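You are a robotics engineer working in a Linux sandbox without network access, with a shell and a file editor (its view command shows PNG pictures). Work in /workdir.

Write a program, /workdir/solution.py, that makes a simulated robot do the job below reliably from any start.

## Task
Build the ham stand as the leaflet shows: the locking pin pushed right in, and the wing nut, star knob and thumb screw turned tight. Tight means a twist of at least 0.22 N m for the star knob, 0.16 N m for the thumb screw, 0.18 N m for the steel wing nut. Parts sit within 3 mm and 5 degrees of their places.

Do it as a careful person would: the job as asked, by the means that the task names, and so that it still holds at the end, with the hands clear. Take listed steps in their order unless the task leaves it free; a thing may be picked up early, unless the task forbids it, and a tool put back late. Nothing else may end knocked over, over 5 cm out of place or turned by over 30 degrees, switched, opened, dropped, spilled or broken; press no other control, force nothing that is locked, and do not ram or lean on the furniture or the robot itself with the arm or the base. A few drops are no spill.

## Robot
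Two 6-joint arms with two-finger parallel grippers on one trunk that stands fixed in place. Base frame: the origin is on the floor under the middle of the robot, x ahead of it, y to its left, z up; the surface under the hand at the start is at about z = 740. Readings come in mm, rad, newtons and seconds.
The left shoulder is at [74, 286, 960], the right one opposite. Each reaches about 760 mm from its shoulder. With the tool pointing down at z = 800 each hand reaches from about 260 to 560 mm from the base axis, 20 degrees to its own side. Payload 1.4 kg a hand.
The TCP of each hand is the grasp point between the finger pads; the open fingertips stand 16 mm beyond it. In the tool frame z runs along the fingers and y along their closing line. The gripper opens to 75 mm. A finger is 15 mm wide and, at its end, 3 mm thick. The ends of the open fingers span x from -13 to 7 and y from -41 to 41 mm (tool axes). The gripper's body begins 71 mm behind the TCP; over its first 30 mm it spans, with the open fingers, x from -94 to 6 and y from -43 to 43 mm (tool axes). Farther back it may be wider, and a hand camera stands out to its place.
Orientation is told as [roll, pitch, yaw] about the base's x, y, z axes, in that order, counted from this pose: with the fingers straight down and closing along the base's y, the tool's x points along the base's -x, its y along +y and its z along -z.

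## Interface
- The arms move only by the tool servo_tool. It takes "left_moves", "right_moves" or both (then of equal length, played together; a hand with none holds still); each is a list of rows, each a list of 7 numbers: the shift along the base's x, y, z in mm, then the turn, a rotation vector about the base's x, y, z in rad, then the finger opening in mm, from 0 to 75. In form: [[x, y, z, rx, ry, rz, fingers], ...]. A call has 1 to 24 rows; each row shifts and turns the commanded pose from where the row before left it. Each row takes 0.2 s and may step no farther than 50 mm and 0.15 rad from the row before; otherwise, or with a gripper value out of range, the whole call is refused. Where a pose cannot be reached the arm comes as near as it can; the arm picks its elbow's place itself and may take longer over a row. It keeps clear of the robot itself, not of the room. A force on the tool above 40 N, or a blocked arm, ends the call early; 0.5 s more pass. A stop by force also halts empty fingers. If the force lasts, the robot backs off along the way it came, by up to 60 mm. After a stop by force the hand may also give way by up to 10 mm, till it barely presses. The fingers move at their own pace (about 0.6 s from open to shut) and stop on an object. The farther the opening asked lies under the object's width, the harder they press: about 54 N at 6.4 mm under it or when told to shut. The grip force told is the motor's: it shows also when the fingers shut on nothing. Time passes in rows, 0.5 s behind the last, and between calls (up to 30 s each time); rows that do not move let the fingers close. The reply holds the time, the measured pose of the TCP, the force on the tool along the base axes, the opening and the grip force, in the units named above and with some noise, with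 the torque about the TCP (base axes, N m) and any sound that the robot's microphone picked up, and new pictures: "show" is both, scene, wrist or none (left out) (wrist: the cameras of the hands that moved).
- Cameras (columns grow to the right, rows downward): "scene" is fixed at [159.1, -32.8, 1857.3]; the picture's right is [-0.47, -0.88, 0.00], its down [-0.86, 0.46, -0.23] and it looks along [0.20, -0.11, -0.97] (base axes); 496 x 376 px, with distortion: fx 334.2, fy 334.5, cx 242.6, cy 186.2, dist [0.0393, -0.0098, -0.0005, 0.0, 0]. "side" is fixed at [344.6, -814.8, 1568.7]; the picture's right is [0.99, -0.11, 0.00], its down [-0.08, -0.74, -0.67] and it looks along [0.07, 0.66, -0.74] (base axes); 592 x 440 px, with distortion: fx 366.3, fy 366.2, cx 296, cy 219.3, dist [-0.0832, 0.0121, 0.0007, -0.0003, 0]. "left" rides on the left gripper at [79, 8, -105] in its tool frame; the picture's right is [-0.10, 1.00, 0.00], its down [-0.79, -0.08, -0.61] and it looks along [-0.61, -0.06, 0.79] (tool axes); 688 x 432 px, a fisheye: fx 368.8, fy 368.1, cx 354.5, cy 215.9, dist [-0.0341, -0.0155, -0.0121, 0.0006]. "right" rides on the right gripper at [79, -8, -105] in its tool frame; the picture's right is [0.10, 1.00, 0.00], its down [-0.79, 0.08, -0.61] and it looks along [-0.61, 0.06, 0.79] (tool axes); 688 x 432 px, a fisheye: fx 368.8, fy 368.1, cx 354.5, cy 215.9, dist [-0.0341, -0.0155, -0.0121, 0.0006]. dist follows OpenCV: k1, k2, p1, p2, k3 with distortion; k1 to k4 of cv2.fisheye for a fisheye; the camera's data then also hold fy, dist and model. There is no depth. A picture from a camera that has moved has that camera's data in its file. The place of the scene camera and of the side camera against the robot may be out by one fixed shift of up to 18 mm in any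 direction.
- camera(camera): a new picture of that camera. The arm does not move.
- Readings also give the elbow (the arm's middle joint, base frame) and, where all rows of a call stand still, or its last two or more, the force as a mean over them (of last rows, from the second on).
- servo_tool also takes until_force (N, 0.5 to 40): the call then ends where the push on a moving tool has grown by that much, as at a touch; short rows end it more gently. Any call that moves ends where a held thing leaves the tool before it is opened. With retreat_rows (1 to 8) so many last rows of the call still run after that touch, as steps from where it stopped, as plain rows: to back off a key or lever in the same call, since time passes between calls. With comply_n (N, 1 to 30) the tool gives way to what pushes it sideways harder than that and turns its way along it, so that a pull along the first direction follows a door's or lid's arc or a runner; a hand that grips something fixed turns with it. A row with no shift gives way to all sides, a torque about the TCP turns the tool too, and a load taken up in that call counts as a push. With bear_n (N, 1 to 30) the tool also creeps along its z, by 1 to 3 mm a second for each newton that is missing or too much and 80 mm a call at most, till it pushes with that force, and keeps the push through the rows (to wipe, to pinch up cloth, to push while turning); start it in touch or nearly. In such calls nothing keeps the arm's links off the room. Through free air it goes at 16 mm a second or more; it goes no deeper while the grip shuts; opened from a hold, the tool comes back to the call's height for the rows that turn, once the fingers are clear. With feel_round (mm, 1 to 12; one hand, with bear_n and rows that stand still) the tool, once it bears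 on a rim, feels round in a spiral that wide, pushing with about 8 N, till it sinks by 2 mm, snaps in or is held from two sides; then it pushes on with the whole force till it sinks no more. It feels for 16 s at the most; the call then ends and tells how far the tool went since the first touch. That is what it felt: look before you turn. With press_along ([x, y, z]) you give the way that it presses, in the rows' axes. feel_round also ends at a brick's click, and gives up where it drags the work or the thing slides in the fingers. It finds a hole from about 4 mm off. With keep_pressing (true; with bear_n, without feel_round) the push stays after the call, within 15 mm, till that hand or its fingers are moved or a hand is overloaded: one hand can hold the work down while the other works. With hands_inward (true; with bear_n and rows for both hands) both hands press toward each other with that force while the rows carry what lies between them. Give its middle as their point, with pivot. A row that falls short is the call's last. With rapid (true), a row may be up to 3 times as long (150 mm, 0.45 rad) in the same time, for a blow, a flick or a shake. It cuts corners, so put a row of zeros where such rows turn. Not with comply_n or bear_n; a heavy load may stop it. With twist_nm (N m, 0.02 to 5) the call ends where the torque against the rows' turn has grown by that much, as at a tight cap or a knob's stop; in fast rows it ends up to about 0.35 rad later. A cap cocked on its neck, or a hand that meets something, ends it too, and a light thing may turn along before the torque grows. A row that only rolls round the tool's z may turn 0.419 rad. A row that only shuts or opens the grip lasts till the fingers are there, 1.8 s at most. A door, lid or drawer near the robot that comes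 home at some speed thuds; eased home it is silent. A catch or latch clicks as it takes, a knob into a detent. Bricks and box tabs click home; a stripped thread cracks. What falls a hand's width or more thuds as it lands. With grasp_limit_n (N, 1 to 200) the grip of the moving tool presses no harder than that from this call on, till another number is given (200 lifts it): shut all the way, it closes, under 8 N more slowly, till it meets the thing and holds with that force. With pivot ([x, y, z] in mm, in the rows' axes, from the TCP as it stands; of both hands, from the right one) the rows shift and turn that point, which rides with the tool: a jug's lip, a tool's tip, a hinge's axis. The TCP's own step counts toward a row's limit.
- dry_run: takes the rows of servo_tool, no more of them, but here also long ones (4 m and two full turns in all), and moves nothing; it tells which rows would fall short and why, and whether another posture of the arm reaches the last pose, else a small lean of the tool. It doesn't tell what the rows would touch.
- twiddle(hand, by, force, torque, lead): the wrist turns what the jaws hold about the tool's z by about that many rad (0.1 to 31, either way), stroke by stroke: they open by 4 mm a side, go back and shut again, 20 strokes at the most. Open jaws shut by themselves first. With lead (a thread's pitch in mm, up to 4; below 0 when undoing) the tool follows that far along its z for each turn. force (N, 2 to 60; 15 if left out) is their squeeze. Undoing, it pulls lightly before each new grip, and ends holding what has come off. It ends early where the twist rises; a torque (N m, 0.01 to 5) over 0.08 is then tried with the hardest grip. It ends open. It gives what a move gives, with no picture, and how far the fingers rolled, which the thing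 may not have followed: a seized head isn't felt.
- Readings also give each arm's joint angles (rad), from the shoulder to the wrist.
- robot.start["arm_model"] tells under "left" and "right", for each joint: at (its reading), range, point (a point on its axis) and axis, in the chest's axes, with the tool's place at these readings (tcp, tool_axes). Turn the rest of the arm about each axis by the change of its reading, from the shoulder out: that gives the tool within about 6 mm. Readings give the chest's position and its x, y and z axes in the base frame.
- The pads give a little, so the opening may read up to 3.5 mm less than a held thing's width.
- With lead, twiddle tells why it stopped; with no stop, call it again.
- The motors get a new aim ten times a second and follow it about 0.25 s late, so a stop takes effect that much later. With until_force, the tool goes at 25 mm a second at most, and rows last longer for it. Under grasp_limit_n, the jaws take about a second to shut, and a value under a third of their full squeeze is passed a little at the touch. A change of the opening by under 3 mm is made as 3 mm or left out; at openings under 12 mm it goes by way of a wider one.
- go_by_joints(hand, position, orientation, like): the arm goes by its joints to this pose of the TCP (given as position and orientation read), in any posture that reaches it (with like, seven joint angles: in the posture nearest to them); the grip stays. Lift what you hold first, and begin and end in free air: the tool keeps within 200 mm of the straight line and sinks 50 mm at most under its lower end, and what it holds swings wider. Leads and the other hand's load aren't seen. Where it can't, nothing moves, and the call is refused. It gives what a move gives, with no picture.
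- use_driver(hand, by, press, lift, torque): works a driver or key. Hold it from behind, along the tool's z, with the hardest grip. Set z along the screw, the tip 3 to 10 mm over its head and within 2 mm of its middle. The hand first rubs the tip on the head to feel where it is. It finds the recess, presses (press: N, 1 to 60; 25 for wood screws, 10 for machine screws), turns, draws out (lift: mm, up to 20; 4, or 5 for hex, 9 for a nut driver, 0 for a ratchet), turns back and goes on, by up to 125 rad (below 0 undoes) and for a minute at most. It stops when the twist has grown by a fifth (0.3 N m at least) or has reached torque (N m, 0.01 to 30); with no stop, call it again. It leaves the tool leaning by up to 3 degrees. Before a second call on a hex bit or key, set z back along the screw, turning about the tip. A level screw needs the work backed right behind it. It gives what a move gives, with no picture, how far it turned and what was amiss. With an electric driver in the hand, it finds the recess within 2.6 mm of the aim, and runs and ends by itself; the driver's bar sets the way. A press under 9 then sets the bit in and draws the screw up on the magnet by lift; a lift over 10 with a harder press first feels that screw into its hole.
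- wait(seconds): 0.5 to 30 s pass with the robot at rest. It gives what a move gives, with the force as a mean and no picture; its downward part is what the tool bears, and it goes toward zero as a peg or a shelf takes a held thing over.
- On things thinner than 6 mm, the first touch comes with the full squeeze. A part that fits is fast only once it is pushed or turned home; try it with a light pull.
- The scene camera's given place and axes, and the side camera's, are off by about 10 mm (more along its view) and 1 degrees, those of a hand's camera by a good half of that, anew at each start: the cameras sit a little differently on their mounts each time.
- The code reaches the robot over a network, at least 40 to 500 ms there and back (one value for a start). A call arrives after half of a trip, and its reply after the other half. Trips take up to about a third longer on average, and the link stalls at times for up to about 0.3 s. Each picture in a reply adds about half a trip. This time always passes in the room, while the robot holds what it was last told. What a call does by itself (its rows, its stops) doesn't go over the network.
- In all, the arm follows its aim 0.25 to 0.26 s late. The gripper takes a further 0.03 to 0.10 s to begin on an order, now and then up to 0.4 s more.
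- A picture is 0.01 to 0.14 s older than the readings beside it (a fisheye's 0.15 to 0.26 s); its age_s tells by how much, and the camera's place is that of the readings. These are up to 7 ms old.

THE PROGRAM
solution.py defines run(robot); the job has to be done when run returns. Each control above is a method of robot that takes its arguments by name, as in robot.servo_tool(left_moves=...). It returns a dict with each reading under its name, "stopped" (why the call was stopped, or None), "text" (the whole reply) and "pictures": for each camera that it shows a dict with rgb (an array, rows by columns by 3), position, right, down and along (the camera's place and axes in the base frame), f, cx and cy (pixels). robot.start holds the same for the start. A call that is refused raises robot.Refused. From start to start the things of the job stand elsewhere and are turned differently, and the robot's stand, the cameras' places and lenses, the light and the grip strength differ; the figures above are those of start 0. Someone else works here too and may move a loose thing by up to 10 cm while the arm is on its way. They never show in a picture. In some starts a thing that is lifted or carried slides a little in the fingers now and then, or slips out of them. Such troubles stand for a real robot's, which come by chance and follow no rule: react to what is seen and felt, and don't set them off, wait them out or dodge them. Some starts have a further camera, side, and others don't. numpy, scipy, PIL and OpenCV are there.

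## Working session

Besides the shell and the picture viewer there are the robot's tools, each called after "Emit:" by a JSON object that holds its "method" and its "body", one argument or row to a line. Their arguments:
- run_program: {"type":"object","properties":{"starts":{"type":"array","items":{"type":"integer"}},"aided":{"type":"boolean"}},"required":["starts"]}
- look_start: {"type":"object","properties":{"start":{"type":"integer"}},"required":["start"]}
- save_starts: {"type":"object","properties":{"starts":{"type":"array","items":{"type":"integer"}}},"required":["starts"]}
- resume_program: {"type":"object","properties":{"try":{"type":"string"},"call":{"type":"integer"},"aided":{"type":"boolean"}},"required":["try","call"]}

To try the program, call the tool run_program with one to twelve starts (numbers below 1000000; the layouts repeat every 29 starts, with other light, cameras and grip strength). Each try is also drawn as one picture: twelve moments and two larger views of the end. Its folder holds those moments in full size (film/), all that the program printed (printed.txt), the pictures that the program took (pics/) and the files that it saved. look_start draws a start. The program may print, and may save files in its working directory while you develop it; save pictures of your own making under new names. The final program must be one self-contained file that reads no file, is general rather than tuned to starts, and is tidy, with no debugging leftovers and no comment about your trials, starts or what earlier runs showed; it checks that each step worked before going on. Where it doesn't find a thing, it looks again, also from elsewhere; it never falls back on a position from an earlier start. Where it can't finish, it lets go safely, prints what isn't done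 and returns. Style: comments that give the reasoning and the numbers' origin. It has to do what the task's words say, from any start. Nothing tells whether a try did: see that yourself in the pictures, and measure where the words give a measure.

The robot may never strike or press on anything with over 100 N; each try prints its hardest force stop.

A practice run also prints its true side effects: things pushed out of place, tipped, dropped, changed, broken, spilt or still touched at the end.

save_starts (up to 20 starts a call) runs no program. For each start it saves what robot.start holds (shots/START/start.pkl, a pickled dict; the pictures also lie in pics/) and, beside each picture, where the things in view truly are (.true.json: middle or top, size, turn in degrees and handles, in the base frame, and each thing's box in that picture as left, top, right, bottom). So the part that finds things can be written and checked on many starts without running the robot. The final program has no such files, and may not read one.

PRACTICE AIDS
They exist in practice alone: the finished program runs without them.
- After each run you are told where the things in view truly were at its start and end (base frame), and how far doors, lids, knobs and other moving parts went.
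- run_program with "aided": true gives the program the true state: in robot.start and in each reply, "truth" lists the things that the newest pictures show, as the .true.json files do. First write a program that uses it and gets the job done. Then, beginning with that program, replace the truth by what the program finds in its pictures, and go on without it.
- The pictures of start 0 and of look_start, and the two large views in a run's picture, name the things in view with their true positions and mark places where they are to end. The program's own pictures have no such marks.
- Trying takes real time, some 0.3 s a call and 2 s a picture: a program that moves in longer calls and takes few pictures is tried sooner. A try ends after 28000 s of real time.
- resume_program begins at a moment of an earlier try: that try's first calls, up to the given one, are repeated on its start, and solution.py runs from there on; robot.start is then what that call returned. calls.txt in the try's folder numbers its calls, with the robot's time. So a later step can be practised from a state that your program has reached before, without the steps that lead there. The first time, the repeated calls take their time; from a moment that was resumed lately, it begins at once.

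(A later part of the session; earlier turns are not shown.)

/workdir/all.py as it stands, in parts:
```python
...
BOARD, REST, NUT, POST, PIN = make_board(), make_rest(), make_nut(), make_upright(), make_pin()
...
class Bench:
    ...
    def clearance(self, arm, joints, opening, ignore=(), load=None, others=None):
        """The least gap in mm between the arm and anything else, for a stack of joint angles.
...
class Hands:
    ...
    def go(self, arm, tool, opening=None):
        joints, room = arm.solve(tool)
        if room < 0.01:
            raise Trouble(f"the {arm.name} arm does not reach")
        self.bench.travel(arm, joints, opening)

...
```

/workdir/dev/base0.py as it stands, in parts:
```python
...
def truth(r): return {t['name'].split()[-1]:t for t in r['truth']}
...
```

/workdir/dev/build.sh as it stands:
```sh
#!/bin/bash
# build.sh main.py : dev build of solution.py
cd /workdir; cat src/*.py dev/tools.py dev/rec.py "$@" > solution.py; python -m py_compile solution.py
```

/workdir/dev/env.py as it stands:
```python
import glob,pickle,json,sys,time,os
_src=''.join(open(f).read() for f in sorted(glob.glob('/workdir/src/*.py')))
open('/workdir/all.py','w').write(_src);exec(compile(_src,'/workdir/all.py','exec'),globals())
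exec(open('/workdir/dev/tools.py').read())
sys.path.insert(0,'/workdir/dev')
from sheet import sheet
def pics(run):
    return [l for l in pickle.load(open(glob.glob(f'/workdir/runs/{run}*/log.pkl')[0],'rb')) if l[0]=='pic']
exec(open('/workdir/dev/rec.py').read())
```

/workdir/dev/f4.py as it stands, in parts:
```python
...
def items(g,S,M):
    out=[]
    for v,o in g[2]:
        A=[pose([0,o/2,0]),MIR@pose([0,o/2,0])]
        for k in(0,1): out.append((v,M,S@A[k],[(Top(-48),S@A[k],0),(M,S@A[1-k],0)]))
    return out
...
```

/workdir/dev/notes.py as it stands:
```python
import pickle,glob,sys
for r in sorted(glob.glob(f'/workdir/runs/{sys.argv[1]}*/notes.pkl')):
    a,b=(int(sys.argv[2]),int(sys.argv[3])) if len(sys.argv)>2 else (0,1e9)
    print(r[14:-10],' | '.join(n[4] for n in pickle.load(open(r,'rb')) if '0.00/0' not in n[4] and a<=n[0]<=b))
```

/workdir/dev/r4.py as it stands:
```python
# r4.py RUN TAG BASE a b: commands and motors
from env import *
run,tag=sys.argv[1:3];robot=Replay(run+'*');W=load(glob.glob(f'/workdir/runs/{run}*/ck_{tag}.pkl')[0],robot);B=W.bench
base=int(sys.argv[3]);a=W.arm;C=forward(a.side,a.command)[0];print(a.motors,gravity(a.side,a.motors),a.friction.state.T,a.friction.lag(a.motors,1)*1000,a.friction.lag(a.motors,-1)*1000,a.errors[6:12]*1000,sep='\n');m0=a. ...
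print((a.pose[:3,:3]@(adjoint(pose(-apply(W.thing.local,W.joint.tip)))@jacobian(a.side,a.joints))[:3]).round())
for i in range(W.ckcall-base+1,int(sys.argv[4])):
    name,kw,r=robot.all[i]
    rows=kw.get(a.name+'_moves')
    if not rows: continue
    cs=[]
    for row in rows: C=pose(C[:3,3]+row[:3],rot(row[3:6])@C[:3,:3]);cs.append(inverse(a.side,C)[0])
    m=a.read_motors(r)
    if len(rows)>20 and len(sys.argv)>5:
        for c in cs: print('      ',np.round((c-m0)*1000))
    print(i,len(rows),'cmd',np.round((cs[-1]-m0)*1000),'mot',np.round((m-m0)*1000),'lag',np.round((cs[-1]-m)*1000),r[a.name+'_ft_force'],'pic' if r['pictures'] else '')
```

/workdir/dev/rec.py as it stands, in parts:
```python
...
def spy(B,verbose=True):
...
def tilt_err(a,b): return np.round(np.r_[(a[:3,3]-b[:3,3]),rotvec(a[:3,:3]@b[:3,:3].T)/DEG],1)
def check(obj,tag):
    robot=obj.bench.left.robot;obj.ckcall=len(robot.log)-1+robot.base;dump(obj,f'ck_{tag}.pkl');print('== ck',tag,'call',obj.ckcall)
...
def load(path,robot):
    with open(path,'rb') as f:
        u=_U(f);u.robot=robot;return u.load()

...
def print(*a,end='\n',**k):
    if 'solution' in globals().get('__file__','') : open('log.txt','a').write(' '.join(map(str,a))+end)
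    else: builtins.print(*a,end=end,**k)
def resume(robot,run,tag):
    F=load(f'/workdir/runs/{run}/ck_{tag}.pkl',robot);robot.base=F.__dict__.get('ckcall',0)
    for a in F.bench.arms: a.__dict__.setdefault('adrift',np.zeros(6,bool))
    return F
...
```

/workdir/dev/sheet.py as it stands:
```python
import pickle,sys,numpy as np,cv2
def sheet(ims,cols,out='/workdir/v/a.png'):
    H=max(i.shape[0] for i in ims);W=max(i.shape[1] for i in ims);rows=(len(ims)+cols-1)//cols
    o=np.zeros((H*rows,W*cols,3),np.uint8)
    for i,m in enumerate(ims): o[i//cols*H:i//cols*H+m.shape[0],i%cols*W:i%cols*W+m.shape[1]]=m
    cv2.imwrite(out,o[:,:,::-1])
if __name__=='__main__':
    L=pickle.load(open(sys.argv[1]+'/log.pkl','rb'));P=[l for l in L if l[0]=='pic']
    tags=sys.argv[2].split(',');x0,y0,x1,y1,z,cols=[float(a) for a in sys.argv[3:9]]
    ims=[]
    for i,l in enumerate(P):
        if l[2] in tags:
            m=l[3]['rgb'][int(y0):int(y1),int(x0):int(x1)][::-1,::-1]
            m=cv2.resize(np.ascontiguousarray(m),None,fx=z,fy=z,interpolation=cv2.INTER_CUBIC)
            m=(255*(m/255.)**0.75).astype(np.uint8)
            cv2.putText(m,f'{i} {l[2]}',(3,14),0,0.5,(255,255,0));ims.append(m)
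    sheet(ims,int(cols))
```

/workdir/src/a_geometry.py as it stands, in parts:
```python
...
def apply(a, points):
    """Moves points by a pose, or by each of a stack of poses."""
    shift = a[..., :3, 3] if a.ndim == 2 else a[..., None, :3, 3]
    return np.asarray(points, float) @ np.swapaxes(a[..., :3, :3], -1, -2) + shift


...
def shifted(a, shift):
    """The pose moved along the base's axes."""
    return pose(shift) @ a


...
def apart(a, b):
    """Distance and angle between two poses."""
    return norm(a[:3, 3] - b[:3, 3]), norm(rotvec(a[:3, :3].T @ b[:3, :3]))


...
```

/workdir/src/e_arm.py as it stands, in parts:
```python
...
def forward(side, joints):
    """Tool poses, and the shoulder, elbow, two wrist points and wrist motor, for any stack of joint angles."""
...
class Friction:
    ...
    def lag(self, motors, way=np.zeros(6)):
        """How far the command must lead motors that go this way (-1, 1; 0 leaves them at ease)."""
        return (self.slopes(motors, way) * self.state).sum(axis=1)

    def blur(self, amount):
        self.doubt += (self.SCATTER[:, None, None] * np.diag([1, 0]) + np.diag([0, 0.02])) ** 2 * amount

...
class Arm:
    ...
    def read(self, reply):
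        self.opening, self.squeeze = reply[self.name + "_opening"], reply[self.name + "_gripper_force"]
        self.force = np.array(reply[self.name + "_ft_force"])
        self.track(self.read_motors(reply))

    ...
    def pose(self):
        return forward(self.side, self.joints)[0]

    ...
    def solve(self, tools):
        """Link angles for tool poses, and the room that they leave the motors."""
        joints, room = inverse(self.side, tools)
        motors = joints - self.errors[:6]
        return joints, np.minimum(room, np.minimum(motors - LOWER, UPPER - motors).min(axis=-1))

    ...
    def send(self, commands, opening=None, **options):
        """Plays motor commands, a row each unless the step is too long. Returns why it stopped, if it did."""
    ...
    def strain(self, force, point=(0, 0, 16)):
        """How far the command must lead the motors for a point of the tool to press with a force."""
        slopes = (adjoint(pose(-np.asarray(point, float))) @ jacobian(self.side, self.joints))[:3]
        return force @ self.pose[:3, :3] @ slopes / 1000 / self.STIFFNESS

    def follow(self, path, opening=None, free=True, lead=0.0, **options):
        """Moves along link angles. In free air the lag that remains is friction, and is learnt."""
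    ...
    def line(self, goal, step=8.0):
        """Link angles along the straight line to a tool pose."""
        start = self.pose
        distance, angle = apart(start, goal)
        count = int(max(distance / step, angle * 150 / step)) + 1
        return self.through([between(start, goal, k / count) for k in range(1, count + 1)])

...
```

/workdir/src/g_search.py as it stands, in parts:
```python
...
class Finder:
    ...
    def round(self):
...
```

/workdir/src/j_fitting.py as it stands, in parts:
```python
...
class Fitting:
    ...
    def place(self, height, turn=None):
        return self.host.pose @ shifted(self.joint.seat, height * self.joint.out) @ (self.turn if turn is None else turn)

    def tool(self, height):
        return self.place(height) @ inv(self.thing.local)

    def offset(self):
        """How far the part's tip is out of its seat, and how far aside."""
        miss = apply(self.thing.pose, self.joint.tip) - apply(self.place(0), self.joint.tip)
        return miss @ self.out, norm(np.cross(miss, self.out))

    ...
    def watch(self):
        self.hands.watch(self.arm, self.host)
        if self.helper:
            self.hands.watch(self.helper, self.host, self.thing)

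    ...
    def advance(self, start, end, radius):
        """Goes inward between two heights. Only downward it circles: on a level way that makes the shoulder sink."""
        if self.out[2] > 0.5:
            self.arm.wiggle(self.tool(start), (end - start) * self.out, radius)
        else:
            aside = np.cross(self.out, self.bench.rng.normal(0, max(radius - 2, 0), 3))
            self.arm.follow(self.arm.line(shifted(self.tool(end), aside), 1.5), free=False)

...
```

Emit:
{"method": "resume_program", "body": {
  "try": "038_start3",
  "call": 580,
  "aided": true
}}

```text
start 3: the program ran to its end; ended at 1356 s after 69 calls; force stops 0; side effects: jamonero pin is still touched; jamonero board is still touched; picture: runs/045_start3/film.png
truly, at the start (base frame, mm): stand board middle [419.0, -87.0, 772.0], turned -89.0 degrees; spiked rest middle [297.0, 373.0, 765.0], turned 109.0 degrees; upright middle [517.0, 404.0, 832.0], turned -123.0 degrees; locking pin middle [293.0, -328.0, 751.0], turned 163.0 degrees; wooden arm middle [585.0, -402.0, 750.0], turned -101.0 degrees; hoof ring middle [442.0, 259.0, 818.0], turned -91.0 degrees; steel wing nut middle [295.0, -99.0, 747.0], turned -139.0 degrees; star knob middle [456.0, -363.0, 751.0], turned 128.0 degrees; thumb screw middle [547.0, 155.0, 748.0], turned 176.0 degrees; pine holder middle [442.0, 264.0, 762.0], turned -91.0 degrees; leaflet middle [722.0, -101.0, 873.0], turned -88.0 degrees
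truly, at the end (base frame, mm): stand board middle [418.0, -86.0, 772.0], turned -89.0 degrees; spiked rest middle [417.0, 29.0, 789.0], turned -89.0 degrees; upright middle [420.0, -236.0, 856.0], turned 90.0 degrees; locking pin middle [362.0, -237.0, 786.0], turned -151.0 degrees; wooden arm middle [585.0, -402.0, 750.0], turned -101.0 degrees; hoof ring middle [442.0, 259.0, 818.0], turned -91.0 degrees; steel wing nut middle [417.0, -18.0, 778.0], turned 36.0 degrees; star knob middle [456.0, -363.0, 751.0], turned 128.0 degrees; thumb screw middle [547.0, 155.0, 748.0], turned 176.0 degrees; leaflet middle [722.0, -101.0, 873.0], turned -88.0 degrees
EXC <run_path>.Trouble: the locking pin does not go home
```

```bash
cd /workdir; cat runs/045*/log.txt
```

```text
helper cost 1.7042885684567235
right left [[ 0.11 -0.91  0.39 -4.71]
 [-0.97  0.    0.26  6.89]
 [-0.24 -0.41 -0.88 10.59]
 [ 0.    0.    0.    1.  ]]
== ck hover3 call 625
  aimed [63.6  0.4]
enter 0 -8.7 0.6
== ck in3 call 633
sink 0 [40.1  0.4]
sink 1 [40.4  0.6]
sink 2 [40.4  0.6]
sink 3 [40.2  1.1]
sink 4 [40.3  1.1]
sink:1966 < run:2157 < run:2147 Trouble('the locking pin does not go home')
calls 70 pics 0 real 98 robot 80 clock 1356.4
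```

```bash
cd /workdir/dev; export OMP_NUM_THREADS=1; python notes.py 045 45 70; python r4.py 045 hover3 580 70 | tail -22;  python show.py 045 big pin pad50 48 52 53 68 69
```

```text
045_start3 r46: pin 0.59/71/4 d0.3/0.8 | r46:oard 0.55/355/7 d2.7/0.3 | l47:oard 0.60/396/7 d1.5/0.4 | l47: pin 0.64/61/4 d1.0/0.2 | r52: pin 0.59/68/1 d0.2/0.4 | r52:oard 0.53/397/3 d1.2/0.4 | l53:oard 0.64/371/2 d0.5/0.0 | l53: pin 0.67/55/0 d0.4/0.0 | r56: pin 0.60/65/1 d0.1/0.4 | r56:oard 0.53/449/1 d0.7/0.2 | l57:oard 0.62/366/1 d0.2/0.1 | l57: pin 0.69/46/1 d0.5/0.3 | r59: pin 0.61/64/1 d0.4/0.5 | r59:oard 0.52/450/2 d0.5/0.2 | l60:oard 0.65/357/1 d0.3/0.1 | l60: pin 0.67/45/1 d0.4/0.1 | r62: pin 0.65/63/1 d0.1/0.5 | r62:oard 0.54/453/1 d0.1/0.1 | l63:oard 0.64/360/1 d0.2/0.0 | l63: pin 0.70/45/1 d0.3/0.3 | r65: pin 0.66/63/0 d0.4/0.5 | r65:oard 0.53/444/3 d1.1/0.3 | l66:oard 0.66/357/1 d0.2/0.0 | l66: pin 0.68/46/2 d0.8/0.5 | r68: pin 0.67/63/0 d0.4/0.7 | r68:oard 0.53/445/1 d0.4/0.1 | l69:oard 0.64/363/1 d0.5/0.1 | l69: pin 0.66/46/1 d0.4/0.4
[ -3.677 -31.976  24.669 -35.171 -19.655 -28.762]
[2.308 0.469 0.564 0.91  1.215 0.82 ]
[[ -59. -162. -344. -135.  -73.   -0.]
 [ 315.   67.  142.   55.  -52.   -1.]
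 [   0. -249.  -73.   37. -168.   -4.]]
46 2 cmd [  5. -11.  31. -18.  -3. -19.] mot [ 0.  1.  3.  3. -1.  1.] lag [  5. -12.  28. -20.  -3. -20.] [0.5, 0.3, 0.4] pic
48 3 cmd [ 22.  40. -15. -15. -32.  16.] mot [ 10.  31. -29.   5. -18.  24.] lag [ 12.   9.  15. -20. -14.  -8.] [-1.7, 0.0, 0.5] 
49 3 cmd [ 14.  19. -33.  21.  11. -15.] mot [  9.  29. -53.  31.  -8.  12.] lag [  5. -10.  20.  -9.  19. -27.] [-1.0, 0.2, 0.6] 
50 3 cmd [ 13.  17. -26.   7.  16. -18.] mot [  9.  29. -52.  33.   1.  10.] lag [  4. -11.  26. -25.  15. -27.] [-0.4, -0.3, -0.9] 
51 10 cmd [ 35.  55. -66. -28. -33.  39.] mot [ 25.  39. -76.  -4. -13.  55.] lag [ 10.  16.  10. -24. -20. -16.] [-0.9, 0.5, 1.3] 
52 2 cmd [ 29.  27. -50. -27. -13.  37.] mot [ 25.  38. -76.  -4. -11.  55.] lag [  4. -10.  27. -24.  -1. -18.] [0.2, 0.5, -0.4] pic
54 11 cmd [  50.   80. -121.   19.  -38.   67.] mot [  38.   66. -135.   27.  -20.   78.] lag [ 12.  14.  14.  -8. -18. -12.] [-0.7, 1.8, 1.0] 
55 8 cmd [  58.   89. -146.  -15.  -40.   84.] mot [  40.   73. -145.   36.  -20.   93.] lag [ 17.  16.  -0. -51. -20.  -9.] [-5.3, -1.6, 2.1] 
56 2 cmd [  44.   61. -119.   12.  -19.   75.] mot [  39.   71. -145.   39.  -20.   94.] lag [  6. -10.  26. -27.   0. -19.] [-1.5, -2.4, 0.2] pic
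58 7 cmd [  58.   98. -156.   32.  -43.   55.] mot [  40.   84. -163.   72.  -22.   81.] lag [ 18.  14.   8. -40. -21. -26.] [-6.2, -2.9, 4.1] 
59 2 cmd [  44.   72. -137.   49.  -22.   63.] mot [  37.   82. -163.   76.  -20.   82.] lag [  7. -10.  26. -27.  -2. -19.] [-1.9, -1.2, 1.3] pic
61 8 cmd [  57.  101. -155.    0.  -50.   75.] mot [  39.   84. -162.   66.  -23.   92.] lag [ 18.  17.   7. -65. -27. -17.] [-5.8, -3.7, 3.8] 
62 2 cmd [  43.   72. -136.   43.  -23.   74.] mot [  38.   82. -163.   74.  -21.   90.] lag [  5. -10.  27. -32.  -2. -16.] [-1.9, -1.7, 0.8] pic
64 8 cmd [  56.  108. -159.    2.  -56.   52.] mot [  37.   89. -164.   68.  -33.   74.] lag [ 19.  19.   5. -66. -23. -22.] [-6.2, -3.4, 5.6] 
65 2 cmd [  41.   78. -138.   45.  -32.   56.] mot [  36.   88. -165.   77.  -32.   72.] lag [  6. -11.  27. -32.  -0. -16.] [-3.0, -1.3, 0.1] pic
67 8 cmd [  56.  114. -164.   11.  -56.   66.] mot [  37.   94. -169.   79.  -34.   72.] lag [ 19.  20.   5. -68. -23.  -6.] [-7.7, -3.0, 4.1] 
68 2 cmd [  41.   82. -143.   56.  -33.   54.] mot [  35.   92. -168.   85.  -33.   72.] lag [  5. -10.  25. -29.  -1. -18.] [-1.8, -0.3, 0.9] pic
```

View /workdir/v/a.png

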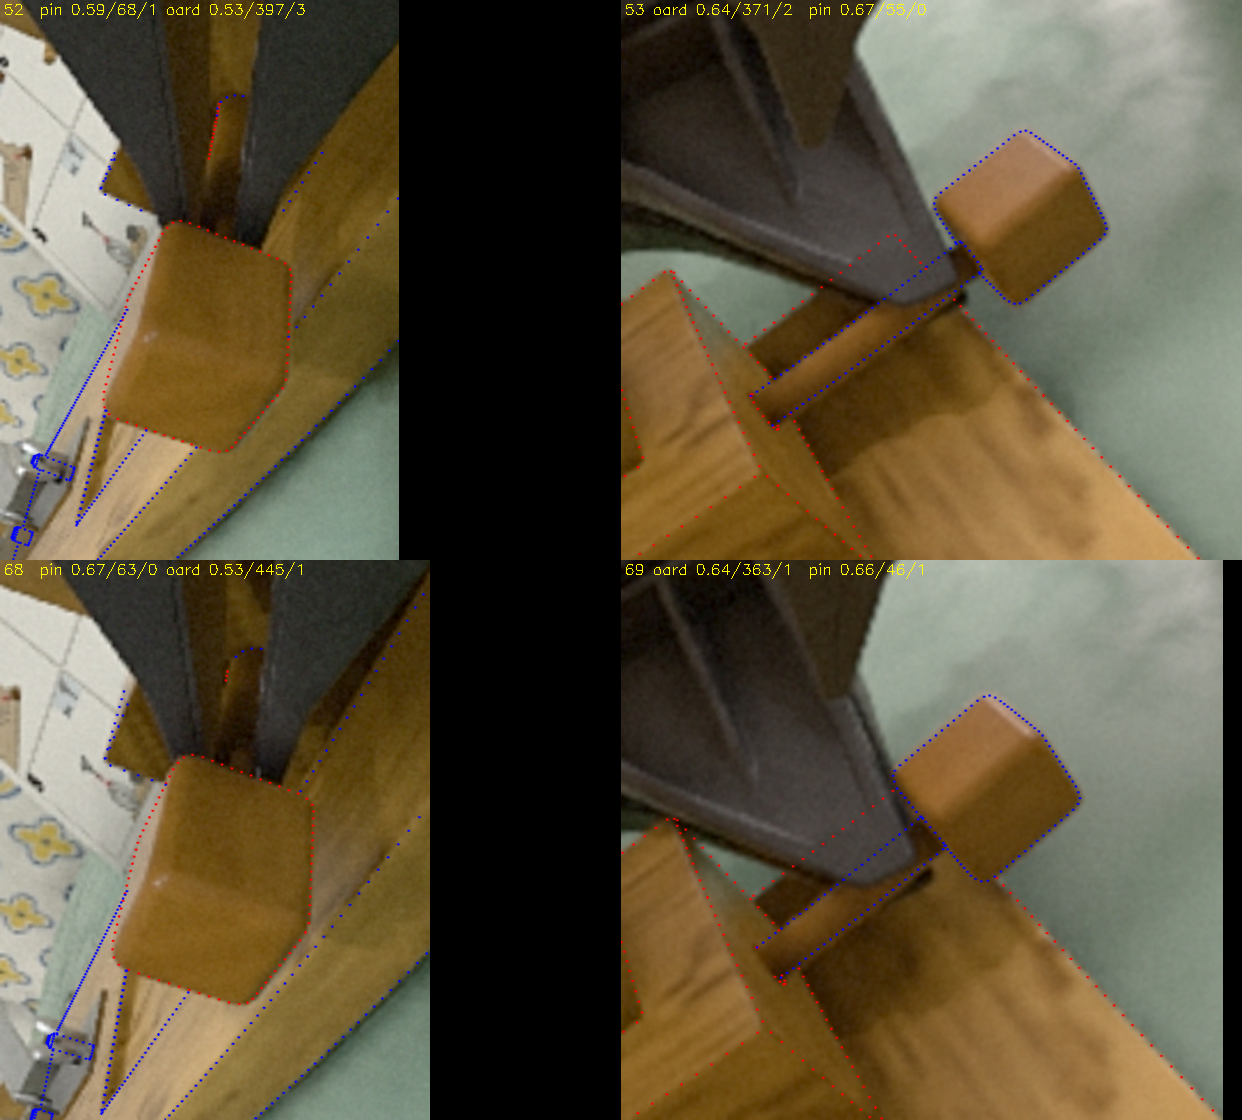

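```bash
cd /workdir/dev; export OMP_NUM_THREADS=1; cat ../runs/038*/log.txt; python notes.py 038 | tr '|' '\n' | grep ight | tr '\n' '|'
```

```text
alike [106.3 102.6]
[(np.float64(0.56), -0.07, 104), (np.float64(0.56), -0.06, -158), (np.float64(0.54), -0.11, -176), (np.float64(0.54), -0.08, -88), (np.float64(0.51), 0.24, -124), (np.float64(0.51), 0.23, -34)]
board 1,-0,2 -0 | aflet -1,6,4 2 | older -1,1,0 0 | n arm -2,-1,0 0 | right 1,1,0 0 | g pin 1,-2,-0 1 |  ring -2,2,0 -0 |  rest 1,-1,0 0 |  knob -2,-2,0 -29 | screw -1,1,0 2 | g nut 1,-0,-1 -6 n=11
== ck loc2 call 481
left right [[  0.38   0.    -0.92   4.62]
 [  0.    -1.     0.     0.  ]
 [ -0.92   0.    -0.38 101.91]
 [  0.     0.     0.     1.  ]]
== ck hover2 call 519
enter 0 1.0 3.5
enter 1 -6.4 0.8
sink 0 [23.   0.2]
sink 0 [13.2  0.4]
sink 0 [1.5 1.6]
free [ 0.1  0.1  1.  -0.2  0.2 -0.4] upright in board [150.   -0.6 116. ] yaw 179 tilt 0 foot [764.0, 949.0]
== ck done2 call 566
alike [40.3]
board 1,-0,2 -0 | aflet -1,5,4 2 | older -0,1,0 0 | n arm -3,-1,0 0 | right 2,0,0 0 | g pin -1,-2,-1 0 |  ring -1,2,0 -0 |  rest 1,-1,-0 0 |  knob -3,-2,0 -29 | screw -0,0,0 2 | g nut 1,-0,-2 -5 n=11
111
== ck pin call 580
calls 112 pics 0 real 142 robot 125 clock 1217.1
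 l12:ight 0.60/190/2 d2.2/0.5 | l12:ight 0.60/190/0 d0.3/0.0 | l12:ight 0.58/190/0 d0.3/0.0 | l12:ight 0.58/173/9 d2.8/0.8 | l12:ight 0.59/173/1 d0.8/0.2 | l12:ight 0.59/173/1 d0.8/0.2 | r12:ight 0.56/86/1 d2.3/0.2 | r12:ight 0.56/86/0 d1.0/0.1 | r12:ight 0.56/86/0 d1.0/0.1 | l16:ight 0.57/175/3 d2.3/0.5 | l18:ight 0.62/193/2 d1.0/0.3 | l27:ight 0.64/171/0 d1.1/0.9 | l29:ight 0.64/166/0 d0.6/1.0 | l36:ight 0.57/167/7 d4.5/1.0 | l38:ight 0.67/149/9 d3.7/0.3 | l40:ight 0.79/118/1 d0.3/0.2 | l47:ight 0.74/103/0 d0.9/0.3 | l52:ight 0.67/103/1 d0.6/2.2 | r53:ight 0.39/225/3 d5.1/0.4 | l63:ight 0.68/102/0 d0.3/0.1 | r64:ight 0.46/200/13 d5.7/0.8 | l67:ight 0.65/102/0 d0.3/0.3 | r68:ight 0.61/192/21 d7.0/1.3 | l79:ight 0.72/104/1 d0.5/0.4 | r80:ight 0.55/176/13 d6.7/1.1 | l82:ight 0.71/102/0 d0.4/0.0 | r83:ight 0.54/174/23 d3.2/0.7 | l85:ight 0.67/103/1 d0.6/0.7 | r86:ight 0.50/164/12 d1.3/0.9 | l90:ight 0.67/91/1 d0.4/1.2 | r91:ight 0.51/168/9 d1.1/1.0 | l96:ight 0.55/159/3 d1.3/0.4 | r97:ight 0.59/209/25 d1.5/0.5 | r101:ight 0.67/78/2 d0.7/0.1 | l107:ight 0.64/149/14 d1.7/0.2 | r111:ight 0.58/46/8 d1.0/0.0 |
```

```bash
cd /workdir/dev; export OMP_NUM_THREADS=1; python show.py 038 ight pad40 52 53 64 68 80 83
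```

```text
(no output)
```

View /workdir/v/a.png

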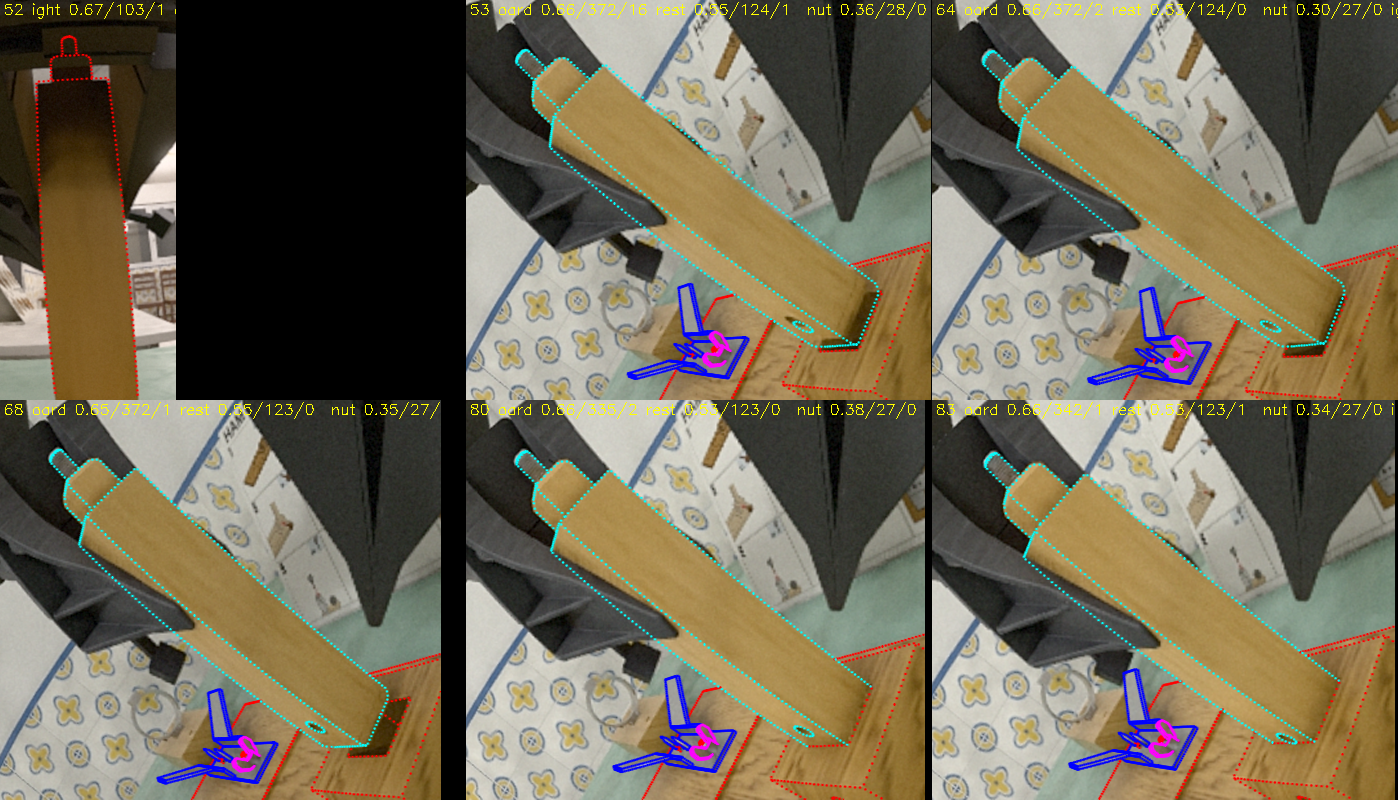

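```bash
cd /workdir; cat > dev/m11.py <<'E'

@guarded
def run(robot):
    W=resume(robot,'045_start3','in3');B=W.bench;spy(B,False);arm=W.arm
    def rep(tag):
        f=arm.force;txt=[l for l in robot.last['text'].splitlines() if 'sound' in l or 'hear' in l];W.watch();print(tag,len(robot.log)-1,np.round(W.offset(),1),tilt_err(W.thing.pose@pose(W.joint.tip),W.place(0)@pose(W.joint.tip)),f,robot.truth['locking pin']['centre'],robot.truth['stand board']['centre'],robot.truth['stand board']['yaw'],txt)
    W.advance(50,42,0);rep('at42')
    for F in (0,2,4,6,8,10,12):
        h=W.offset()[0]
        arm.follow(arm.line(W.tool(h-6),1.5),free=False,lead=arm.strain(-F*W.out,apply(W.thing.local,W.joint.tip)));rep(f'F{F}')
        if W.offset()[0]<36: break
    check(W,'a')
E
dev/build.sh dev/m11.py
```

```text
(no output)
```

Emit:
{"method": "resume_program", "body": {
  "try": "045_start3",
  "call": 633,
  "aided": true
}}

```text
start 3: the program ran to its end; ended at 1354 s after 15 calls; force stops 0; side effects: jamonero pin is still touched; jamonero board is still touched; picture: runs/046_start3/film.png
truly, at the start (base frame, mm): stand board middle [419.0, -87.0, 772.0], turned -89.0 degrees; spiked rest middle [297.0, 373.0, 765.0], turned 109.0 degrees; upright middle [517.0, 404.0, 832.0], turned -123.0 degrees; locking pin middle [293.0, -328.0, 751.0], turned 163.0 degrees; wooden arm middle [585.0, -402.0, 750.0], turned -101.0 degrees; hoof ring middle [442.0, 259.0, 818.0], turned -91.0 degrees; steel wing nut middle [295.0, -99.0, 747.0], turned -139.0 degrees; star knob middle [456.0, -363.0, 751.0], turned 128.0 degrees; thumb screw middle [547.0, 155.0, 748.0], turned 176.0 degrees; pine holder middle [442.0, 264.0, 762.0], turned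 -91.0 degrees; leaflet middle [722.0, -101.0, 873.0], turned -88.0 degrees
truly, at the end (base frame, mm): stand board middle [423.0, -87.0, 772.0], turned -88.0 degrees; spiked rest middle [419.0, 28.0, 789.0], turned -88.0 degrees; upright middle [428.0, -237.0, 856.0], turned 91.0 degrees; locking pin middle [373.0, -238.0, 785.0], turned -87.0 degrees; wooden arm middle [585.0, -402.0, 750.0], turned -101.0 degrees; hoof ring middle [442.0, 259.0, 818.0], turned -91.0 degrees; steel wing nut middle [420.0, -19.0, 778.0], turned 38.0 degrees; star knob middle [456.0, -363.0, 751.0], turned 128.0 degrees; thumb screw middle [547.0, 155.0, 748.0], turned 176.0 degrees; leaflet middle [722.0, -101.0, 873.0], turned -88.0 degrees
```

```bash
cd /workdir; cat runs/046*/log.txt
```

```text
at42 3 [43.4  0.5] [-43.4   0.3   0.2   0.2   0.5  -0.1] [-1.1  0.6  1.7] [359.0, -237.0, 784.0] [418.0, -87.0, 772.0] -89.0 []
F0 6 [40.   0.4] [-40.    0.    0.5  -0.1   0.4  -0.1] [-3.9 -0.1  2.7] [363.0, -237.0, 784.0] [418.0, -87.0, 772.0] -89.0 []
F2 9 [40.   0.8] [-40.    0.2   0.9   0.2   1.3  -0. ] [-7.  -1.6  3.9] [363.0, -237.0, 785.0] [418.0, -87.0, 772.0] -89.0 []
F4 12 [38.7  2.4] [-38.8   2.2   0.2   0.3   1.3   1.2] [-7.6 -1.5  2.9] [366.0, -237.0, 785.0] [420.0, -87.0, 772.0] -89.0 []
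F6 15 [32.   1.1] [-32.   -0.2  -1.   -0.3   0.1  -0.4] [-4.1 -1.3 -2.1] [373.0, -238.0, 785.0] [423.0, -87.0, 772.0] -88.0 []
== ck a call 648
calls 16 pics 0 real 23 robot 20 clock 1354.0
```

```bash
cd /workdir; cat > dev/m11.py <<'E'

@guarded
def run(robot):
    W=resume(robot,'045_start3','in3');B=W.bench;spy(B,False);arm=W.arm;L=B.left;b=B.things[BOARD];H=W.hands
    def rep(tag):
        f=arm.force;txt=[l for l in robot.last['text'].splitlines() if 'sound' in l or 'hear' in l or 'click' in l];lf=robot.last['left_ft_force'];b.blur([1,2,.01,.0001,.0001,.01]);H.watch(arm,b);print(tag,len(robot.log)-1,np.round(W.offset(),1),tilt_err(W.thing.pose@pose(W.joint.tip),W.place(0)@pose(W.joint.tip)),f,lf,robot.truth['locking pin']['centre'],robot.truth['upright']['centre'],robot.truth['stand board']['yaw'],txt)
    W.advance(50,42,0);rep('at42')
    Rs=Rotation.random(20000,0).as_matrix();Rs=Rs[Rs[:,2,2]<-.75]
    T=np.tile(np.eye(4),(len(Rs),1,1));T[:,:3,:3]=Rs;T[:,:3,3]=apply(b.pose,(50,0,24+12))-Rs@(2,0,16)
    j,room=L.solve(T);i=np.flatnonzero(room>.15);c=B.clearance(L,j[i],0);i=i[c>8];k=i[np.argmin(Rs[i,2,2])];print(len(i),T[k].round(2))
    H.go(L,shifted(T[k],25*Z),0);H.watch(L,b);L.follow(L.line(shifted(T[k],-13*Z),3),free=False)
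    p=L.joints
    L.send([L.command+L.strain(-25*Z*s) for s in (.25,.5,.75,1,1)]);print('left',L.force,tilt_err(L.pose@pose(16*Z),shifted(T[k],-13*Z)@pose(16*Z)),L.reply['text'][-100:])
    check(W,'held')
    for F in (0,3,6,9,12,15,18,21,24):
        h=W.offset()[0]
        arm.follow(arm.line(W.tool(h-5),1.5),free=False,lead=arm.strain(-F*W.out,apply(W.thing.local,W.joint.tip)));rep(f'F{F}')
        if W.offset()[0]<30: break
    check(W,'a')
E
dev/build.sh dev/m11.py
```

```text
(no output)
```

Emit:
{"method": "resume_program", "body": {
  "try": "045_start3",
  "call": 633,
  "aided": true
}}

```text
start 3: the program ran to its end; ended at 1370 s after 18 calls; force stops 0; side effects: jamonero board is still touched; jamonero pin is still touched; picture: runs/047_start3/film.png
truly, at the start (base frame, mm): stand board middle [419.0, -87.0, 772.0], turned -89.0 degrees; spiked rest middle [297.0, 373.0, 765.0], turned 109.0 degrees; upright middle [517.0, 404.0, 832.0], turned -123.0 degrees; locking pin middle [293.0, -328.0, 751.0], turned 163.0 degrees; wooden arm middle [585.0, -402.0, 750.0], turned -101.0 degrees; hoof ring middle [442.0, 259.0, 818.0], turned -91.0 degrees; steel wing nut middle [295.0, -99.0, 747.0], turned -139.0 degrees; star knob middle [456.0, -363.0, 751.0], turned 128.0 degrees; thumb screw middle [547.0, 155.0, 748.0], turned 176.0 degrees; pine holder middle [442.0, 264.0, 762.0], turned -91.0 degrees; leaflet middle [722.0, -101.0, 873.0], turned -88.0 degrees
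truly, at the end (base frame, mm): stand board middle [436.0, -91.0, 772.0], turned -83.0 degrees; spiked rest middle [424.0, 24.0, 789.0], turned -83.0 degrees; upright middle [454.0, -240.0, 857.0], turned 96.0 degrees; locking pin middle [401.0, -244.0, 782.0], turned -46.0 degrees; wooden arm middle [585.0, -402.0, 750.0], turned -101.0 degrees; hoof ring middle [442.0, 259.0, 818.0], turned -91.0 degrees; steel wing nut middle [429.0, -23.0, 778.0], turned 42.0 degrees; star knob middle [456.0, -363.0, 751.0], turned 128.0 degrees; thumb screw middle [547.0, 155.0, 748.0], turned 176.0 degrees; leaflet middle [722.0, -101.0, 873.0], turned -88.0 degrees; pine holder middle [442.0, 264.0, 762.0], turned -91.0 degrees
```

```bash
cd /workdir; cat runs/047*/log.txt
```

```text
at42 2 [43.5  1. ] [-43.5   0.8   0.1   0.2   0.5   0.1] [-1.   1.3  1.4] [0.6, -1.0, -0.7] [359.0, -237.0, 784.0] [420.0, -237.0, 856.0] -89.0 []
302 [[  -0.74   -0.64    0.19  419.1 ]
 [  -0.67    0.73   -0.14 -136.59]
 [  -0.05   -0.23   -0.97  790.45]
 [   0.      0.      0.      1.  ]]
  [7] STOP stopped in row 5 (left hand): the arm was blocked (hand on something outside); the commanded pose is now the measured one
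left [0.  0.2 3.9] [ 0.7  2.5 -4.3  0.4 -0.1  0. ] t hand): the arm was blocked (hand on something outside); the commanded pose is now the measured one
== ck held call 641
F0 10 [39.6  1.8] [-39.6   1.5  -0.3   0.4   1.    0.5] [-3.3  0.5  2.5] [-0.2, -0.4, 3.2] [363.0, -237.0, 784.0] [420.0, -237.0, 856.0] -89.0 []
F3 12 [39.8  1.7] [-39.8   1.5  -0.2   0.3   1.4   0.6] [-3.7 -3.6 -1.4] [1.1, -0.8, 2.6] [363.0, -237.0, 785.0] [420.0, -237.0, 856.0] -89.0 []
F6 14 [38.2  1.5] [-38.2   0.5   1.2   0.2  -0.1   0. ] [-4.7  0.3 -1.6] [0.8, 0.1, 1.2] [368.0, -238.0, 785.0] [424.0, -237.0, 856.0] -89.0 []
F9 16 [35.9  1.8] [-35.9  -0.1   1.   -0.5  -2.2  -1.5] [-7.9  3.2  1.8] [1.3, 0.0, 2.0] [380.0, -239.0, 783.0] [434.0, -238.0, 856.0] -87.0 []
F12 18 [15.   6.9] [-14.6  -7.3   1.9  -1.1  -5.2  -2.4] [-6.9  5.2  0.2] [0.8, -0.6, 2.6] [401.0, -244.0, 782.0] [454.0, -240.0, 857.0] -83.0 []
== ck a call 651
calls 19 pics 0 real 35 robot 31 clock 1369.7
```

```bash
cd /workdir/dev; export OMP_NUM_THREADS=1; python - <<'E'
from env import *
import re
log=pickle.load(open('/workdir/runs/047_start3/rec.pkl','rb'))
for i in (6,7,17):
    R=np.array([v for k,v in log[i][1].items() if 'moves' in k][0]);print(np.cumsum(R[:,:6],0).round(2));print(log[i][2]['text'])
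print(log[6][2]['clock'],log[7][2]['clock'])
for f in sorted(glob.glob('/workdir/runs/*/printed.txt'))+sorted(glob.glob('/workdir/runs/*/log.txt')):
    t=open(f).read()
    if 'blocked' in t: print(f,re.findall(r'.{0,60}blocked.{0,60}',t)[:2])
E
```

```text
[[ -6.33   2.22 -20.52   0.02   0.02  -0.02]
 [ -8.36   0.82 -24.13   0.03   0.02  -0.03]
 [ -8.38   0.58 -26.97   0.03   0.02  -0.03]
 [ -8.41   0.35 -29.82   0.03   0.02  -0.03]
 [ -6.69   1.64 -33.19   0.03   0.01  -0.03]
 [ -6.72   1.41 -36.03   0.03   0.01  -0.03]
 [ -6.74   1.18 -38.88   0.03   0.01  -0.03]
 [ -6.77   0.95 -41.72   0.03   0.01  -0.03]
 [ -6.75   0.76 -44.58   0.03   0.01  -0.03]
 [ -6.78   0.53 -47.43   0.03   0.01  -0.03]
 [ -6.81   0.3  -50.28   0.03   0.01  -0.03]
 [ -6.84   0.07 -53.13   0.03   0.    -0.03]
 [ -6.82  -0.11 -55.99   0.03   0.    -0.03]
 [ -6.85  -0.34 -58.83   0.03   0.    -0.03]
 [ -6.85  -0.34 -58.83   0.03   0.    -0.03]]
clock: 1350.0
left_position: [418.6, -129.1, 775.9]
left_orientation: [-0.206, -0.038, 0.723]
left_ft_force: [0.7, -0.8, 1.8]
left_torque: [-0.04, 0.05, 0.03]
left_opening: 0.0
left_gripper_force: 40.1
left_joint angles: [0.805, 1.171, 0.0, 0.838, 0.925, 1.6, 1.52]
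left_elbow: [241.9, 109.9, 1063.1]
right_position: [349.9, -246.9, 786.2]
right_orientation: [1.187, -0.075, -0.208]
right_ft_force: [-0.1, -0.1, -1.4]
right_torque: [-0.01, -0.01, 0.0]
right_opening: 6.5
right_gripper_force: 54.8
right_joint angles: [-0.344, 0.803, 0.0, 2.068, 0.522, 0.396, -0.354]
right_elbow: [258.1, -371.0, 1143.0]
left joints allow a turn about the tool's z of: [0.524, -0.524]
chest position: [0.1, -0.0, 960.1]
chest axes: [[1.0, 0.0, 0.0], [0.0, 1.0, 0.0], [0.0, 0.0, 1.0]]
[[ -14.9    21.27  -30.75    0.09    0.05   -0.  ]
 [ -31.08   43.92  -58.59    0.18    0.11   -0.01]
 [ -48.31   67.7   -83.38    0.27    0.17   -0.02]
 [ -66.36   92.38 -105.06    0.36    0.22   -0.03]
 [ -66.36   92.38 -105.06    0.36    0.22   -0.03]]
clock: 1352.1
left_position: [418.1, -126.9, 771.7]
left_orientation: [-0.197, -0.043, 0.721]
left_ft_force: [0.7, 0.2, 6.7]
left_torque: [-0.04, -0.05, -0.02]
left_opening: 0.0
left_gripper_force: 39.6
left_joint angles: [0.805, 1.178, 0.0, 0.841, 0.923, 1.606, 1.518]
left_elbow: [243.0, 110.0, 1061.0]
right_position: [350.1, -246.9, 786.0]
right_orientation: [1.187, -0.077, -0.209]
right_ft_force: [0.1, -0.2, -1.0]
right_torque: [0.04, 0.01, -0.06]
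right_opening: 6.5
right_gripper_force: 54.8
right_joint angles: [-0.344, 0.803, 0.0, 2.068, 0.522, 0.396, -0.354]
right_elbow: [258.1, -371.0, 1143.0]
left joints allow a turn about the tool's z of: [0.524, -0.524]
chest position: [0.0, 0.1, 960.1]
chest axes: [[1.0, 0.0001, 0.0001], [-0.0001, 1.0, -0.0001], [-0.0001, 0.0001, 1.0]]
stops so far: 1
stopped in row 5 (left hand): the arm was blocked (hand on something outside); the commanded pose is now the measured one
[[ 19.15  -4.81   1.59  -0.01  -0.1    0.  ]
 [ 38.06  -9.55   4.7   -0.03  -0.2    0.  ]
 [ 39.39 -10.2    4.04  -0.03  -0.19   0.01]
 [ 40.49 -10.65   3.81  -0.03  -0.19   0.01]
 [ 41.58 -11.1    3.59  -0.03  -0.18   0.02]
 [ 42.66 -11.54   3.37  -0.03  -0.17   0.02]
 [ 43.73 -11.98   3.15  -0.02  -0.16   0.03]
 [ 43.73 -11.98   3.15  -0.02  -0.16   0.03]]
clock: 1368.7
left_position: [421.0, -128.4, 773.3]
left_orientation: [-0.209, -0.051, 0.725]
left_ft_force: [0.8, -0.6, 2.6]
left_torque: [-0.04, -0.02, -0.01]
left_opening: 0.0
left_gripper_force: 40.3
left_joint angles: [0.805, 1.175, 0.0, 0.841, 0.915, 1.611, 1.518]
left_elbow: [242.9, 109.9, 1062.1]
right_position: [393.8, -256.1, 783.0]
right_orientation: [1.197, -0.184, -0.197]
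right_ft_force: [-6.9, 5.2, 0.2]
right_torque: [0.01, 0.09, 0.0]
right_opening: 6.5
right_gripper_force: 55.0
right_joint angles: [-0.328, 0.869, 0.0, 1.904, 0.525, 0.372, -0.365]
right_elbow: [270.1, -371.2, 1130.0]
right joints allow a turn about the tool's z of: [2.618, -1.745]
chest position: [0.0, 0.1, 960.1]
chest axes: [[1.0, 0.0, 0.0001], [0.0, 1.0, -0.0001], [-0.0001, 0.0001, 1.0]]
stops so far: 1
1350.0 1352.1
/workdir/runs/007_start0/printed.txt ['STOP stopped in row 6 (left hand): the arm was blocked (hand on something outside); the commanded pose is now the ']
/workdir/runs/047_start3/log.txt ['  [7] STOP stopped in row 5 (left hand): the arm was blocked (hand on something outside); the commanded pose is now the ', '2 3.9] [ 0.7  2.5 -4.3  0.4 -0.1  0. ] t hand): the arm was blocked (hand on something outside); the commanded pose is now the ']
```

```bash
cd /workdir/dev; grep -n -B12 -A3 blocked ../runs/007_start0/printed.txt | cut -c1-260; cd ..; cat > dev/m11.py <<'E'

@guarded
def run(robot):
    W=resume(robot,'047_start3','held');B=W.bench;spy(B,False);arm=W.arm;L=B.left;b=B.things[BOARD];H=W.hands
    m0=L.motors.copy()
    for F in (3,5,7,9,11,13,15,18,21,25):
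        c=m0+L.strain(-F*Z)+L.friction.lag(m0,np.sign(L.strain(-F*Z)))
        st=L.send([c]*6)
        print('left',F,np.round(apart(*forward(1,np.array([c,L.motors]))[0]),2),np.round((c-L.motors)*1000),robot.log[-2 if st else -1][2]['left_ft_force'],(L.motors-m0).round(3))
        if st: break
    r=robot.servo_tool(left_moves=[[0]*7]*10,bear_n=20,keep_pressing=True);print(r['text'])
    r=robot.wait(seconds=1);print(r['left_ft_force'])
    r=robot.servo_tool(left_moves=[[0]*7]*20,bear_n=25,keep_pressing=True);print(r['text'][-300:])
    r=robot.wait(seconds=1);print(r['left_ft_force'])
    L.read(r)
    def rep(tag):
        f=arm.force;txt=[l for l in robot.last['text'].splitlines() if 'sound' in l or 'hear' in l or 'click' in l];lf=robot.last['left_ft_force'];b.blur([1,5,.01,.0001,.0001,.02]);H.watch(arm,b);print(tag,len(robot.log)-1,np.round(W.offset(),1),tilt_err(W.thing.pose@pose(W.joint.tip),W.place(0)@pose(W.joint.tip)),f,lf,robot.truth['locking pin']['centre'],robot.truth['upright']['centre'],robot.truth['stand board']['yaw'],txt)
    for F in (0,3,6,9,12,15,18,21,24):
        h=W.offset()[0]
        arm.follow(arm.line(W.tool(h-5),1.5),free=False,lead=arm.strain(-F*W.out,apply(W.thing.local,W.joint.tip)));rep(f'F{F}')
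        if W.offset()[0]<30: break
    check(W,'a')
E
dev/build.sh dev/m11.py
```

```text
1-STOP stopped in row 5 (right hand): the force on the tool passed its limit at 40 N (the readings are from after the stop); the commanded pose is now the measured one
2-no studs 90 -10
3-no nut -70 0
4-no knob 0 30
5-no screw 0 0
6-no screw 50 10
7:STOP stopped in row 6 (left hand): the arm was blocked (hand on something outside); the commanded pose is now the measured one
8-no upright 0 0
9-no upright 50 10
10-no upright -50 10
```

Emit:
{"method": "resume_program", "body": {
  "try": "047_start3",
  "call": 641,
  "aided": true
}}

```text
start 3: the program ran to its end; ended at 1407 s after 28 calls; force stops 0; side effects: jamonero board is still touched; jamonero pin is still touched; picture: runs/048_start3/film.png
truly, at the start (base frame, mm): stand board middle [419.0, -87.0, 772.0], turned -89.0 degrees; spiked rest middle [297.0, 373.0, 765.0], turned 109.0 degrees; upright middle [517.0, 404.0, 832.0], turned -123.0 degrees; locking pin middle [293.0, -328.0, 751.0], turned 163.0 degrees; wooden arm middle [585.0, -402.0, 750.0], turned -101.0 degrees; hoof ring middle [442.0, 259.0, 818.0], turned -91.0 degrees; steel wing nut middle [295.0, -99.0, 747.0], turned -139.0 degrees; star knob middle [456.0, -363.0, 751.0], turned 128.0 degrees; thumb screw middle [547.0, 155.0, 748.0], turned 176.0 degrees; pine holder middle [442.0, 264.0, 762.0], turned -91.0 degrees; leaflet middle [722.0, -101.0, 873.0], turned -88.0 degrees
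truly, at the end (base frame, mm): stand board middle [441.0, -96.0, 772.0], turned -83.0 degrees; spiked rest middle [427.0, 18.0, 789.0], turned -83.0 degrees; upright middle [461.0, -245.0, 857.0], turned 97.0 degrees; locking pin middle [408.0, -250.0, 782.0], turned -59.0 degrees; wooden arm middle [585.0, -402.0, 750.0], turned -101.0 degrees; hoof ring middle [442.0, 259.0, 818.0], turned -91.0 degrees; steel wing nut middle [433.0, -29.0, 778.0], turned 43.0 degrees; star knob middle [456.0, -363.0, 751.0], turned 128.0 degrees; thumb screw middle [547.0, 155.0, 748.0], turned 176.0 degrees; leaflet middle [722.0, -101.0, 873.0], turned -88.0 degrees; pine holder middle [442.0, 264.0, 762.0], turned -91.0 degrees
```

```bash
cd /workdir; grep -v -E '^(right_|chest|left_(or|to|op|gr|jo|el))' runs/048*/log.txt
```

```text
left 3 [38.73  0.1 ] [ -2.  50.  11.  36.  20. -12.] [-2.6, 4.3, 8.2] [ 0.     0.007 -0.008  0.008  0.003 -0.   ]
left 5 [50.38  0.13] [ -3.  59.  27.  37.  26. -14.] [-3.7, 2.6, 10.9] [ 0.     0.012 -0.017  0.018  0.004 -0.001]
left 7 [62.13  0.16] [ -3.  74.  32.  49.  32. -16.] [0.6, 0.2, 13.1] [ 0.     0.011 -0.014  0.016  0.004 -0.001]
left 9 [73.76  0.19] [ -2.  82.  49.  49.  39. -16.] [-2.7, 4.5, 14.6] [ 0.     0.015 -0.023  0.026  0.005 -0.002]
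left 11 [84.79  0.22] [ -2.  97.  53.  60.  45. -18.] [-0.7, 1.4, 17.3] [-0.     0.015 -0.02   0.025  0.005 -0.002]
left 13 [96.03  0.25] [ -3. 111.  58.  71.  51. -20.] [-0.7, 0.8, 20.2] [ 0.     0.014 -0.018  0.025  0.005 -0.002]
left 15 [106.71   0.27] [ -3. 117.  80.  67.  57. -22.] [-1.4, 3.0, 21.6] [ 0.     0.022 -0.032  0.039  0.006 -0.001]
left 18 [120.64   0.3 ] [ -2. 126. 105.  62.  67. -22.] [-0.4, 1.2, 24.6] [-0.     0.032 -0.047  0.055  0.007 -0.004]
  [9] STOP stopped in row 5 (left hand): the arm was blocked (hand on something outside); the commanded pose is now the measured one
left 21 [145.06   0.37] [ -1. 145. 139.  68.  85. -27.] [0.5, -1.1, 5.6] [-0.002  0.034 -0.07   0.058 -0.002  0.   ]
clock: 1372.9
left_position: [423.7, -133.9, 771.5]
left_ft_force: [-6.5, 7.8, 14.5]
left_mean force: [-4.25, 5.41, 9.17]
left_still pressing with: 20
left joints allow a turn about the tool's z of: [0.175, -0.524]
stops so far: 2
[-6.5, 7.4, 16.0]
.0
left joints allow a turn about the tool's z of: [0.0, -0.524]
stops so far: 2
[-6.1, 8.6, 23.4]
F0 16 [39.3  0.8] [-39.4   0.6   0.1   0.4   0.2  -0.6] [-3.7 -0.4  3.1] [-6.0, 9.3, 24.5] [363.0, -237.0, 784.0] [420.0, -237.0, 856.0] -89.0 []
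F3 18 [40.4  0.4] [-40.4   0.2   0.3   1.1   1.8  -0.6] [-5.5 -1.1  2.3] [-6.1, 8.9, 23.6] [362.0, -237.0, 785.0] [421.0, -237.0, 856.0] -89.0 []
F6 20 [40.5  1.1] [-40.5  -0.6   1.2   0.4   1.    0. ] [-9.  -1.8 -0.6] [-5.6, 7.7, 22.8] [362.0, -238.0, 785.0] [421.0, -237.0, 856.0] -89.0 []
F9 22 [39.9  1.3] [-39.9  -0.7   1.3   0.5   1.3  -0.6] [-14.9  -1.6   3.5] [-5.5, 7.5, 23.2] [363.0, -238.0, 786.0] [421.0, -237.0, 856.0] -89.0 []
F12 24 [40.1  1.1] [-40.1   0.1   1.2   0.2   1.1   0.5] [-16.8  -1.9   5.3] [-5.5, 7.7, 23.0] [363.0, -238.0, 785.0] [421.0, -237.0, 856.0] -89.0 []
F15 26 [35.7  6.9] [-35.4  -7.8   2.7  -0.7  -5.3  -2.9] [-9.  -2.7 -3.8] [-5.4, 8.7, 22.7] [384.0, -243.0, 782.0] [438.0, -240.0, 857.0] -86.0 []
F18 28 [11.6 15.2] [-11.  -15.2   3.5  -1.5  -6.4  -2.5] [-14.4  -0.5   0.5] [-2.4, 7.7, 22.3] [408.0, -250.0, 782.0] [461.0, -245.0, 857.0] -83.0 []
== ck a call 669
calls 29 pics 0 real 40 robot 37 clock 1407.2
```

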